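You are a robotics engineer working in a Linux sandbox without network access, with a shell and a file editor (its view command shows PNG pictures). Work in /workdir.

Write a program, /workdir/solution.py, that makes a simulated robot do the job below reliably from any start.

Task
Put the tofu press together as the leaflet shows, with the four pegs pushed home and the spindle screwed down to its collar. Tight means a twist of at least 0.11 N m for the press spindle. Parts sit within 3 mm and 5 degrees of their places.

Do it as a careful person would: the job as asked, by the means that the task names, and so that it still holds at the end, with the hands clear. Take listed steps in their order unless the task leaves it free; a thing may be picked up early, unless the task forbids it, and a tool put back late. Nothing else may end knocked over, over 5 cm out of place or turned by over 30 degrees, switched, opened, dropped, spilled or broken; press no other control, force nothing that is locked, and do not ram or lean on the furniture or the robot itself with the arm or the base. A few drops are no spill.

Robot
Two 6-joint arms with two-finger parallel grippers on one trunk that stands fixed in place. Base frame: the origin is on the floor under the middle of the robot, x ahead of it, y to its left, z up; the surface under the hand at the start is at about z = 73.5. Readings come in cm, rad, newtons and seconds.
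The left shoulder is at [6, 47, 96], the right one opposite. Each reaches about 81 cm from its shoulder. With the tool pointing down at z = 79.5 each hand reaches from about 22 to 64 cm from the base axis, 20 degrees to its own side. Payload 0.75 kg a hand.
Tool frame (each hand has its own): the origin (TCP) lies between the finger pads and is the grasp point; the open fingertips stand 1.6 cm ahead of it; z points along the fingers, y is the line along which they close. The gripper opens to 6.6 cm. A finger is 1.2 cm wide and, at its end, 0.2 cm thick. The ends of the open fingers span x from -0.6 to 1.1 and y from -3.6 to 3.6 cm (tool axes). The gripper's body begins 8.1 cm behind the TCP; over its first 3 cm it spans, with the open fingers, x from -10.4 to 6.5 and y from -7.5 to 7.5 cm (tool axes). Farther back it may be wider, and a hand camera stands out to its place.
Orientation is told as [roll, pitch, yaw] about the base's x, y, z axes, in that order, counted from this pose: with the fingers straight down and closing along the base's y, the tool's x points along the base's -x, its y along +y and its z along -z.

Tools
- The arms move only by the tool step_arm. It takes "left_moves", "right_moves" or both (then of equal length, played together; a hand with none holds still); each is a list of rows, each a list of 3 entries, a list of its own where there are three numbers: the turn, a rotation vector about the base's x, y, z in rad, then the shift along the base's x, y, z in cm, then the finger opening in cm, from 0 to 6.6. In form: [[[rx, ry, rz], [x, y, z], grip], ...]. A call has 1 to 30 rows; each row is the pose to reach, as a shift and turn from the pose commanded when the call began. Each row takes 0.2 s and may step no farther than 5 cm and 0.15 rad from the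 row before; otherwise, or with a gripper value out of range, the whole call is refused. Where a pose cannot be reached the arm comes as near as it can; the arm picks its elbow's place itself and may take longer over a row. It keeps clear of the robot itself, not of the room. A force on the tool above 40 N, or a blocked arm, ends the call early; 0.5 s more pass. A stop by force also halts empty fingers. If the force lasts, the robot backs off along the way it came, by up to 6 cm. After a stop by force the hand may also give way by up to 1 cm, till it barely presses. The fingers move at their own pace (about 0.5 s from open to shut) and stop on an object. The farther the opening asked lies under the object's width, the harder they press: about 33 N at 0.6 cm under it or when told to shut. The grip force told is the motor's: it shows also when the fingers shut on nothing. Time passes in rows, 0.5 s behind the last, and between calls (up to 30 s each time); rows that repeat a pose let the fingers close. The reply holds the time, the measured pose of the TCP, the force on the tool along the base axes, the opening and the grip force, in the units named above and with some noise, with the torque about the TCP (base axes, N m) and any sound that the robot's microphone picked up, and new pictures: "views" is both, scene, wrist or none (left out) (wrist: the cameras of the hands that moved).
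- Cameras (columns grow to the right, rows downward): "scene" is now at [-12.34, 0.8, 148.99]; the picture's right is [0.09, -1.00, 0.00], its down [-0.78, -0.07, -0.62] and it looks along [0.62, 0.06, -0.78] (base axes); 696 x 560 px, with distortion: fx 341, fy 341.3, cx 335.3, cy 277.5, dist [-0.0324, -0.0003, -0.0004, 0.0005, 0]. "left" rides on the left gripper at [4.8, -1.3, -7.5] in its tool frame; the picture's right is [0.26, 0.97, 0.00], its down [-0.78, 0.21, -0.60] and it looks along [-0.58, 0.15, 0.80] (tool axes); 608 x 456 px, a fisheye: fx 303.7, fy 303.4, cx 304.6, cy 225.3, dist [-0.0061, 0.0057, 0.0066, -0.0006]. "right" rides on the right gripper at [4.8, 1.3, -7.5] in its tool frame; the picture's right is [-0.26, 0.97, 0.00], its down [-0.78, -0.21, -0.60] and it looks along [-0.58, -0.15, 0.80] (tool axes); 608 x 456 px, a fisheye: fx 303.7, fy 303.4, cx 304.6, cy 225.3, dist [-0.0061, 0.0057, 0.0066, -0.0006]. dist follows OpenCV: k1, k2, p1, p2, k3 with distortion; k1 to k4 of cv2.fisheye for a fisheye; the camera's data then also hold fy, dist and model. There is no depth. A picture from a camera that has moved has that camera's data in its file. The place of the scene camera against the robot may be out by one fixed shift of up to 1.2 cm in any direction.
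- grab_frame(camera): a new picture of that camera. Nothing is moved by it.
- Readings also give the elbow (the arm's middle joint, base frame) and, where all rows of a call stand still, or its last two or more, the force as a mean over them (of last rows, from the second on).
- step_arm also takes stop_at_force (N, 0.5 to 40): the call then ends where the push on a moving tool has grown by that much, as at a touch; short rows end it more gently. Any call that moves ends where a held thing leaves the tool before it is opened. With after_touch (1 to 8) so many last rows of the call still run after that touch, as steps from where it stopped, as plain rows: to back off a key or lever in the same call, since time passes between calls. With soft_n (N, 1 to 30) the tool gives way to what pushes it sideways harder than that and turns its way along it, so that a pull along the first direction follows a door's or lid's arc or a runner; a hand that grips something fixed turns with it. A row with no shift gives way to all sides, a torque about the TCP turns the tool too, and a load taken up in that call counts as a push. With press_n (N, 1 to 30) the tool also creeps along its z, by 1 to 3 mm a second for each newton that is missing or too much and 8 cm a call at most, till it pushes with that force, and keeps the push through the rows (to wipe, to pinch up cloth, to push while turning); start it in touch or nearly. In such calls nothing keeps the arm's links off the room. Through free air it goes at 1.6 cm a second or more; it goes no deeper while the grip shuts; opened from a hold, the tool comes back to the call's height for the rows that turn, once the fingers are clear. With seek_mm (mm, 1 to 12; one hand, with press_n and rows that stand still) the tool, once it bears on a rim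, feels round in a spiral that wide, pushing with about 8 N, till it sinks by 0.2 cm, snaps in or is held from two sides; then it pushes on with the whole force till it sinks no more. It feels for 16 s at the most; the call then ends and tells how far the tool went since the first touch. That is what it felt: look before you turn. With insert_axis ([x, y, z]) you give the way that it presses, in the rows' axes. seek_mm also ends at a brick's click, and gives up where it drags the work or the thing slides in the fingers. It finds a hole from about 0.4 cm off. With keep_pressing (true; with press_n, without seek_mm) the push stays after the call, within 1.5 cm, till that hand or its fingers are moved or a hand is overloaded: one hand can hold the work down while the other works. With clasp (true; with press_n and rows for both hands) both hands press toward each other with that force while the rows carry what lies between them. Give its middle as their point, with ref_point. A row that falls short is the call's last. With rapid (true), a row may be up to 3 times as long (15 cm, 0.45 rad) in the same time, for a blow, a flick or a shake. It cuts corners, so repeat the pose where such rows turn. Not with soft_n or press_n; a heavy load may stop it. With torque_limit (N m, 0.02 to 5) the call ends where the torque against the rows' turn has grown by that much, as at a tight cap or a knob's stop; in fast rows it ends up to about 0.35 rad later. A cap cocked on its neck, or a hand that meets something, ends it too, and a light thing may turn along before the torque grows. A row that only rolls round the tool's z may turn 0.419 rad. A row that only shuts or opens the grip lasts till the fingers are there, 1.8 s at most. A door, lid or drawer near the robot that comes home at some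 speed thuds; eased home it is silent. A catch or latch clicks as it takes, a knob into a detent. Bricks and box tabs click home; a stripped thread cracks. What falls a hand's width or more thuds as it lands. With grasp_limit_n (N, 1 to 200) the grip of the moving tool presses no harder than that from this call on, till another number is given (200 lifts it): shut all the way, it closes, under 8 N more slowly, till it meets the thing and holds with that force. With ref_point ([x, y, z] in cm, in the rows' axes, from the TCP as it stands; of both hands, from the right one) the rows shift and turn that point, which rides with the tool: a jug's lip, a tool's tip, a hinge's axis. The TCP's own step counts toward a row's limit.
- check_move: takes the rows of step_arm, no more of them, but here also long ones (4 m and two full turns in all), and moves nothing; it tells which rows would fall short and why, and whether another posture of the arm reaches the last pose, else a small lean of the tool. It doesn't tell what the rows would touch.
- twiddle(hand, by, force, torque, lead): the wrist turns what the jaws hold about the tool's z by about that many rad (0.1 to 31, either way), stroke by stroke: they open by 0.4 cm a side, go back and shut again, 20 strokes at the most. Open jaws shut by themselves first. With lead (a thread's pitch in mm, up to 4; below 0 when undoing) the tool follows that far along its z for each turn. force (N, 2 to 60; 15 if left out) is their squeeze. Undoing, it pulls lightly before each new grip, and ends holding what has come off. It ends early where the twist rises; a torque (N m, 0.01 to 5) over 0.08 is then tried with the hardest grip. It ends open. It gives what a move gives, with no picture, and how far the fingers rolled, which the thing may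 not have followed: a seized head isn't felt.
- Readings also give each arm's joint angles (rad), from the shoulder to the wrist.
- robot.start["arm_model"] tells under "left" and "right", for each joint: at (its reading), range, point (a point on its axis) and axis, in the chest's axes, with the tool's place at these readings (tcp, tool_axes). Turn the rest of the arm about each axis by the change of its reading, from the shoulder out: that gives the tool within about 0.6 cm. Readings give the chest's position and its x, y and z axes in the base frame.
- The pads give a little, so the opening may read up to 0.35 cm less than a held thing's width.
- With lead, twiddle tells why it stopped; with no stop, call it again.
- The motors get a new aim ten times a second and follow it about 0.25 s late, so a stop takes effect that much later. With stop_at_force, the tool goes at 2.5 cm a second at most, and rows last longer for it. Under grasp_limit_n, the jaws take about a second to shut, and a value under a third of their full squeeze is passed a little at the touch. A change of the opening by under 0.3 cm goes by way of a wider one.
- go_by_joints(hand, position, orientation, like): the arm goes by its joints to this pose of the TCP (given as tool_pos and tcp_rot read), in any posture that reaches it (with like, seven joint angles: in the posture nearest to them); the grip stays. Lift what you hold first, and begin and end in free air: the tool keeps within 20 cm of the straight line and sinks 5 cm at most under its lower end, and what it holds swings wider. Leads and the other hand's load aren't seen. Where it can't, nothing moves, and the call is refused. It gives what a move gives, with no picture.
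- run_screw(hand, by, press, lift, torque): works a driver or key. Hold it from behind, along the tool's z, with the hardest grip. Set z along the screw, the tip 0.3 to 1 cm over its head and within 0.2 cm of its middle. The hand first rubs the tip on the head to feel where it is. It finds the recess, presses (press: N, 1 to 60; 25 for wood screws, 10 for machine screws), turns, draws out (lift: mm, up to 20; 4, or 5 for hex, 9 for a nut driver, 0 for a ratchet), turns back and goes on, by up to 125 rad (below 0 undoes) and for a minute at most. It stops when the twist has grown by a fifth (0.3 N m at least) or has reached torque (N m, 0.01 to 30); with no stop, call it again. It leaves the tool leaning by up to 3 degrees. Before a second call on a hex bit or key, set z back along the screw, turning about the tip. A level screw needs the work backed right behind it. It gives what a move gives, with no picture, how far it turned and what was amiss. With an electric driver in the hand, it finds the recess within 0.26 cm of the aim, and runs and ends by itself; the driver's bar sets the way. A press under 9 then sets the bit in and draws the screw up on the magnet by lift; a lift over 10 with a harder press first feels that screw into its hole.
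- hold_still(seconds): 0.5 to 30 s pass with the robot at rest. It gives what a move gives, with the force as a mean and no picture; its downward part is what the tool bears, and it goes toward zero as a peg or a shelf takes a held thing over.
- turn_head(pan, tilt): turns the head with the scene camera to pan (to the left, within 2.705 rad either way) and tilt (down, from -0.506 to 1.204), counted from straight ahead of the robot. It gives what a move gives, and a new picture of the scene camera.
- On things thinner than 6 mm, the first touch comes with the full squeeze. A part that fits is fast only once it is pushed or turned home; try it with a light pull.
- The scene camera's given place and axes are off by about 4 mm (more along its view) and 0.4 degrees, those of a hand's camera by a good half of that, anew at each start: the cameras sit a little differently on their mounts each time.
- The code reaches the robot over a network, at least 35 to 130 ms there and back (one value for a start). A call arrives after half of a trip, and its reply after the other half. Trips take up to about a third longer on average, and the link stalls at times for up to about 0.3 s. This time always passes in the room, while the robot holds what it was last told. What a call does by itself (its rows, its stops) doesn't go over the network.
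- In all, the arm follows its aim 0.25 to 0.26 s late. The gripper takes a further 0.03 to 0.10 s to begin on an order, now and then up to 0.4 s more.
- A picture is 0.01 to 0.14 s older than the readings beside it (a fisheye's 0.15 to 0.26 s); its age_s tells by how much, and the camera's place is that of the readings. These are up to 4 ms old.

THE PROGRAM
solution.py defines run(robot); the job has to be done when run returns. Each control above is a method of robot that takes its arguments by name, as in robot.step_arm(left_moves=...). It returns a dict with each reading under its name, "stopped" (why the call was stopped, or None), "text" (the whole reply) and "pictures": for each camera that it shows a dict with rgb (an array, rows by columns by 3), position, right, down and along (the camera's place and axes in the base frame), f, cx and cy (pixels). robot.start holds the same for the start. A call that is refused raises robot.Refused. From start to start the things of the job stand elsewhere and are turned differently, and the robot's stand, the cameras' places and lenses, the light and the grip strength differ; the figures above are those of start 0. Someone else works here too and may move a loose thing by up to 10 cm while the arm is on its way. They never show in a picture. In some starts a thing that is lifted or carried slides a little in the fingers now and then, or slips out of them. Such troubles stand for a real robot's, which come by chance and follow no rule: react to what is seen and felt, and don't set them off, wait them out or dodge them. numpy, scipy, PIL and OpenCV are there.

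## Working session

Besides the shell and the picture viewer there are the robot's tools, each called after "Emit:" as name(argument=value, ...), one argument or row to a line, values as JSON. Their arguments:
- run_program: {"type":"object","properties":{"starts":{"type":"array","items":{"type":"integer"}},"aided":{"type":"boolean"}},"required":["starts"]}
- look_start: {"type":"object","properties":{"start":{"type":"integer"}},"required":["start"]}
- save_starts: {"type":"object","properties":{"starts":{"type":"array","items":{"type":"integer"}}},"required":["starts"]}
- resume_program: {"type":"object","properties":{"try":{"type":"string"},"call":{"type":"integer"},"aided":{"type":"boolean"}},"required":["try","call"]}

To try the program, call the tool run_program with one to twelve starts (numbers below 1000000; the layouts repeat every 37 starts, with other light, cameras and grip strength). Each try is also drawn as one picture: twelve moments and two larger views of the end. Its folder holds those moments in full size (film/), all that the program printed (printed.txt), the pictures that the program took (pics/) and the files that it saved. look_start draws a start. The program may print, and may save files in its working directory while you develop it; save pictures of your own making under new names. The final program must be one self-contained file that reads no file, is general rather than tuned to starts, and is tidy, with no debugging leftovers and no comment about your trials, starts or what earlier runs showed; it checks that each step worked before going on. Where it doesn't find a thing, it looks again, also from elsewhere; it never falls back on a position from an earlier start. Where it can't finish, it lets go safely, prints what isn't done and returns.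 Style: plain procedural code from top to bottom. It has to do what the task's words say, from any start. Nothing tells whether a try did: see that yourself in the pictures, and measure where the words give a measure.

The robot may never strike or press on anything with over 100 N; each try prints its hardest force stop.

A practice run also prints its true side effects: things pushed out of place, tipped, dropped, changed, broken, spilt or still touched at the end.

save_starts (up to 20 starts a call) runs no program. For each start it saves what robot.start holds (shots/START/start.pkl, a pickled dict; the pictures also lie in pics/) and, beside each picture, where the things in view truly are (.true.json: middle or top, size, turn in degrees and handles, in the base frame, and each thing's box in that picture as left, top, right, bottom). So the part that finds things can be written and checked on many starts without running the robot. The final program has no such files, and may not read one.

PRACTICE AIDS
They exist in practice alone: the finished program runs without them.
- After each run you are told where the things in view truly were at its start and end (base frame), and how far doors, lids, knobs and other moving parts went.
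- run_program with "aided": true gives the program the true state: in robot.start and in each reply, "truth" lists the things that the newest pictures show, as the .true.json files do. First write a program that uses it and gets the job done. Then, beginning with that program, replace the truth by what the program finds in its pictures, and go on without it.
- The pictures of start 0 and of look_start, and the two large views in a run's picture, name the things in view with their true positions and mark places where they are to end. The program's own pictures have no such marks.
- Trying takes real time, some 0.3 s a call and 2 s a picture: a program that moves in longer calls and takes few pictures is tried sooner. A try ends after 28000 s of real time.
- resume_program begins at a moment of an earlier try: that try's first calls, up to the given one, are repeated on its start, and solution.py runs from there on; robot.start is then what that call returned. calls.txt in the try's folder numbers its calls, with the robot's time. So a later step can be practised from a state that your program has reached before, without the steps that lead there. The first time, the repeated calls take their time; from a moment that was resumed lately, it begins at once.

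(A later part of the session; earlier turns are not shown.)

```bash
cd /workdir && cat dev/tail.py dev/stop1.py dev/dv.py dev/stub.py; ls runs; nproc; free -g; df -h . | tail -1
```

```text
# ================= DEV ONLY =================
import pickle, time, traceback, copy, os, sys, builtins
cv2.setNumThreads(1)
np.set_printoptions(precision=2, suppress=True, linewidth=200)
DEV = dict(n=0, t=0, job=None, pics=0, truth={}, resume=None, stop=None)
def dlog(*a):
    with open('log.txt', 'a') as f: builtins.print(f"{DEV['n']:4d} {DEV['t']:6.1f}", *a, file=f)
def ddump(fn, o):
    with open(fn, 'ab') as f: pickle.dump(o, f)
def print(*a):
    dlog('PRINT', *a)
    if 'ot done' in str(a[0]): builtins.print(*a)
def dstate():
    p, l, c = remember()
    return dict(parent=p, local=l, cov=c, arms=copy.deepcopy(ARMS), fitted=dict(FITTED), n=DEV['n'], job=DEV['job'])
class Spy:
    def __init__(s, r): s.r = r; s.start = r.start; s.Refused = r.Refused
    def __getattr__(s, k):
        def call(**kw):
            o = getattr(s.r, k)(**kw); DEV['n'] += 1; DEV['t'] = o.get('t', DEV['t'])
            ddump('calls.pkl', dict(n=DEV['n'], k=k, kw=kw, who=sys._getframe(1).f_code.co_name, arms=copy.deepcopy(ARMS), r={a: b for a, b in o.items() if a != 'pictures'}))
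            for c, p in (o.get('pictures') or {}).items():
                os.makedirs('p', exist_ok=True)
                pickle.dump(dict(cam=c, pic=dict(p, rgb=cv2.imencode('.jpg', p['rgb'][:, :, ::-1], [1, 96, cv2.IMWRITE_JPEG_SAMPLING_FACTOR, cv2.IMWRITE_JPEG_SAMPLING_FACTOR_444])[1]), state=dstate(), truth=o.get('truth')), open(f"p/{DEV['n']:04d}.pkl", 'wb'))
            for l in o.get('text', '').split('\n'):
                if any(w in l.lower() for w in ('sound', 'heard', 'micro', 'reach', 'stop', 'short', 'clear')): dlog('TEXT', l[:300])
            return o
        return call
def _wrap(name, after):
    f = globals()[name]
    def g(*a, **k):
        t = time.process_time(); o = f(*a, **k); after(o, time.process_time() - t, *a, **k); return o
    globals()[name] = g
def _mis():
    j = JOBS.get(DEV['job']); o = ''
    for n in PARTS:
        if j and n in PARENT and 'bed' in PARENT and PARTS[n] == j['kind'] and PARENT[n] != 'mat' and (n not in FITTED.values() or n == 'spindle'):
            e = to_step(inv(nearest_twin(n, goal_of(j))) @ pose_of(n))
            if norm(e[:3]) < 12: o += f" mis{e[:3]}{np.degrees(e[3:]).round(1)}"
    return o
def _follow(o, t, robot, hand, path, touching=False, **k):
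    e = pose_of(hand)[:3, 3] - tool_pose(hand, np.array(path[-1]))[:3, 3]; f = sys._getframe(2)
    dlog(f"{f.f_back.f_code.co_name}.{f.f_code.co_name} {hand[0]} n{len(path)} e{e} F{o[hand + '_force']} M{o[hand + '_ft_torque']} w{o[hand + '_grip_width']}" + _mis())
def _look(o, t, robot, *a, **k):
    q = o[1]; j = JOBS.get(DEV['job'])
    dlog('LOOK', ''.join(p['camera'][0] for p in o[0]), f'{t:.1f}s', ' '.join(f"{n}:{a:.0f}/{b:.2f}" for n, (a, b) in q.items() if a > 8 and (b < .55 or n == 'bed' or j and PARTS.get(n) == j['kind'])), 'bed', to_step(LOCAL['bed'])[[0, 1, 5]] * [1, 1, 57.3] if 'bed' in PARENT else '', _mis())
_wrap('follow', _follow); _wrap('look', _look)
_wrap('regain', lambda o, t, name, *a: dlog('REGAIN', name, o))
_wrap('grip', lambda o, t, robot, hand, name, grasp, width, *a: dlog('GRIP', hand, name, 'w', ARMS[hand]['width'], width, 'at', grasp[:3, 3], 'z', grasp[:3, 2], 'tilt', int(np.degrees(np.arccos(-pose_of(hand)[2, 2]))), 'off', to_step(LOCAL[name] @ grasp)))
_wrap('survey', lambda o, t, *a: dlog('SURVEY', f'{t:.1f}s', {n: pose_of(n)[:3, 3].round(1).tolist() + [round(float(pose_of(n)[2, 2]), 1)] for n in bodies()}, [LOCAL[h + ' joints'] * 1000 for h in HANDS]))
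_do_job, _run = do_job, run
def do_job(robot, job):
    if job['label'] == DEV['stop']: raise SystemError('stop')
    DEV['job'] = job['label']; dlog('JOB', job['label']); pickle.dump(dict(dstate(), t=DEV['t']), open(f"ck_{DEV['n']}.pkl", 'wb'))
    return _do_job(robot, job)
def run(robot):
    spy = Spy(robot); t0 = time.time()
    try:
        if robot.start['t'] > 1:
            import glob
            cks = [pickle.load(open(f, 'rb')) for f in glob.glob('/workdir/dev/resume/*.pkl')]
            s = min(cks, key=lambda s: sum(norm(s['arms'][h]['read'] - read_joints(robot.start, h)) for h in HANDS))
            restore((s['parent'], s['local'], s['cov'])); FITTED.update(s['fitted']); DEV['n'] = s['n']
            for h in HANDS: ARMS[h].update(s['arms'][h])
            (DEV['resume'] or assemble)(spy)
        else: _run(spy)
    except Exception:
        dlog(traceback.format_exc()); builtins.print(traceback.format_exc()[-150:])
    pickle.dump(dstate(), open('end.pkl', 'wb'))
    dlog('END', len(FITTED), f'wall {time.time() - t0:.0f} cpu {time.process_time():.0f}')
DEV['stop']='far long side'
import os
os.environ['OPENBLAS_NUM_THREADS']='1'
import pickle,json,time,sys
import sol
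from sol import *
np.set_printoptions(precision=3,suppress=True,linewidth=170)
KIND={'press bed':'bed','long mould side':'long side','short mould side':'short side','drain slat':'slat','press upright':'upright','locking peg':'peg','press lid':'lid','round pressure block':'block','press beam':'beam'}
def tpose(t):
    k=KIND[t['name']]; T=shift(t['centre'])@turn(Z,np.radians(t['yaw']))
    if k=='peg': return k,T@turn(X,PI/2)@shift((0,0,-3.4))
    return k,T@shift((0,0,-t['size'][2]/2))
def truth(s):
    T={}
    for c in ['scene','left','right']:
        for t in json.load(open(f'/workdir/shots/{s%37}/pics/000_{c}.true.json'))['things']: T[(t['name'],tuple(t['centre']))]=t
    out={}
    for t in T.values():
        k,P=tpose(t); out[next(n for n in PARTS if PARTS[n]==k and n not in out)]=P
    o=np.mean([T[:2,3] for k,T in out.items() if 'long' in k],0)-[46,41.25]
    return {'mat':shift((56.5+o[0],2.5+o[1],74.7)),**out}
def draw(pic,names=None,k=2,gam=.75,balls=False):
    im=cv2.resize((255*(pic['rgb'][:,:,::-1]/255)**gam).astype(np.uint8),None,fx=k,fy=k,interpolation=cv2.INTER_CUBIC)
    e=expected_edges(pic,names or bodies())
    if balls:
        b=pic['balls']
        for c in b[b[:,2]>0]:
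            a=unit(np.cross(c[:3],[1,.1,0]));d=unit(np.cross(c[:3],a));t=np.linspace(0,6.28,20)[:,None]
            cv2.polylines(im,[((project(pic,c[:3]+c[3]*(a*np.cos(t)+d*np.sin(t)))+.5)*k).astype(np.int32)],True,(255,120,0))
    for u,c in zip(e['pixels'],e['lone']):
        cv2.circle(im,tuple(np.round(((u+.5)*k-.5)*16).astype(int).tolist()),8,(0,255,0) if c else (0,255,255),-1,cv2.LINE_AA,4)
    return im
def tile(ims,n,f='/workdir/dev/a.png'):
    H=max(i.shape[0] for i in ims);W=max(i.shape[1] for i in ims)
    ims=[cv2.copyMakeBorder(i,0,H-i.shape[0],0,W-i.shape[1],0) for i in ims]; ims+=[ims[0]*0]*(-len(ims)%n)
    cv2.imwrite(f,np.vstack([np.hstack(ims[i:i+n]) for i in range(0,len(ims),n)]))
"""kinematic stub with perfect perception: tests planning only"""
from dv import *
import sys
class Robot:
    Refused=ValueError
    def __init__(s,st):
        s.start=st;s.T={h:tool_pose(h,read_joints(st,h)+SAG) for h in HANDS};s.q={h:read_joints(st,h) for h in HANDS};s.w={h:6.6 for h in HANDS};s.t=0;s.n=0;s.obj={h:0 for h in HANDS}
    def reply(s):
        r=dict(stopped=None,text='',t=s.t)
        for h in HANDS:
            T=tool_pose(h,s.q[h]);r[h+'_tool_pos']=T[:3,3];r[h+'_tcp_rot']=Rotation.from_matrix((T@turn(Y,PI))[:3,:3]).as_euler('xyz');r[h+'_grip_width']=s.w[h];r[h+'_ft_torque']=[0,0,0];r[h+'_force']=[0,0,0]
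        return r
    def step_arm(s,**k):
        for h in HANDS:
            rows=k.get(h+'_moves')
            if not rows: continue
            assert len(rows)<=30;T0=s.T[h]
            for a,b,g in rows:
                T=shift(T0[:3,3]+b);T[:3,:3]=Rotation.from_rotvec(a).as_matrix()@T0[:3,:3];d=to_step(inv(s.T[h])@T);assert norm(d[:3])<5 and norm(d[3:])<.15,d
                s.T[h]=T;c=joints_for(h,T)-SAG;s.q[h]=np.clip(s.q[h],c-BAND,c+BAND);s.w[h]=g if g>0 else s.obj[h]
            n=len(rows)
        s.t+=.2*n+.6;s.n+=1
        return s.reply()
LOG=[]
def look(robot,cameras=HANDS,*a,**k): robot.t+=.9;robot.pics+=len(cameras);return [],{n:(99,.9) for n in bodies()}
sol.look=look
g0=sol.grip
def grip(robot,hand,name,grasp,width,*a):
    robot.obj[hand]=width;g0(robot,hand,name,grasp,width,*a);LOG.append(hand[0].upper()+'%d'%np.degrees(np.arccos(-pose_of(hand)[2,2])))
sol.grip=grip
b0=sol.back_off
def back_off(robot,hand,name,*a):
    if PARENT[name]=='bed':
        q=posture(hand);LOG.append('>%d'%np.degrees(np.arccos(-pose_of(hand)[2,2]))+('!%.1f'%strain(q) if strain(q)>1 else ''))
    b0(robot,hand,name,*a)
    if PARENT[name]=='bed': LOCAL[name]=LOCAL[name]@shift((0,0,.3))
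sol.back_off=back_off
SP=pickle.load(open('/workdir/dev/spindles.pkl','rb')) if os.path.exists('/workdir/dev/spindles.pkl') else {}
def setup(s):
    st=pickle.load(open(f'/workdir/shots/{s}/start.pkl','rb'));r=Robot(st);r.pics=0;tr=truth(s)
    begin_estimate(st);begin_arms();FITTED.clear()
    for n,T in tr.items(): put(n,None if n=='mat' else 'mat',T,JOLT)
    rng=np.random.default_rng(s)
    for n in PARTS:
        while n not in PARENT:
            p=at(tr['mat'],rng.uniform((-22,-42,0),(14,-2,0))[None])
            if all(body_distance(m,at(inv(pose_of(m)),p+(0,0,2.5)))[0]>(2.4 if m=='mat' else 4) for m in bodies()): put(n,'mat',shift(p[0])@turn(Z,rng.uniform(0,6)),JOLT)
    for h in HANDS: follow(r,h,[parking(h)])
    return r
if __name__=='__main__':
  for s in map(int,sys.argv[1:]):
    r=setup(s);t=time.time();LOG.clear()
    for j in JOBS.values():
        LOG.append(' '+j['kind'][:3]+':')
        if not do_job(r,j): LOG.append('FAIL');break
    print(s,f'cpu{time.time()-t:.0f} t{r.t:.0f} p{r.pics}',''.join(LOG),flush=True)
003_start0
004_start0
005_start1
005_start2
005_start5
005_start6
006_start0
006_start2
006_start3
006_start5
007_start0
007_start10
007_start2
007_start7
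2
               total        used        free      shared  buff/cache   available
Mem:               3           0           3           0           0           3
Swap:              0           0           0
/dev/vda        252G  2.2G   80G   3% /
```

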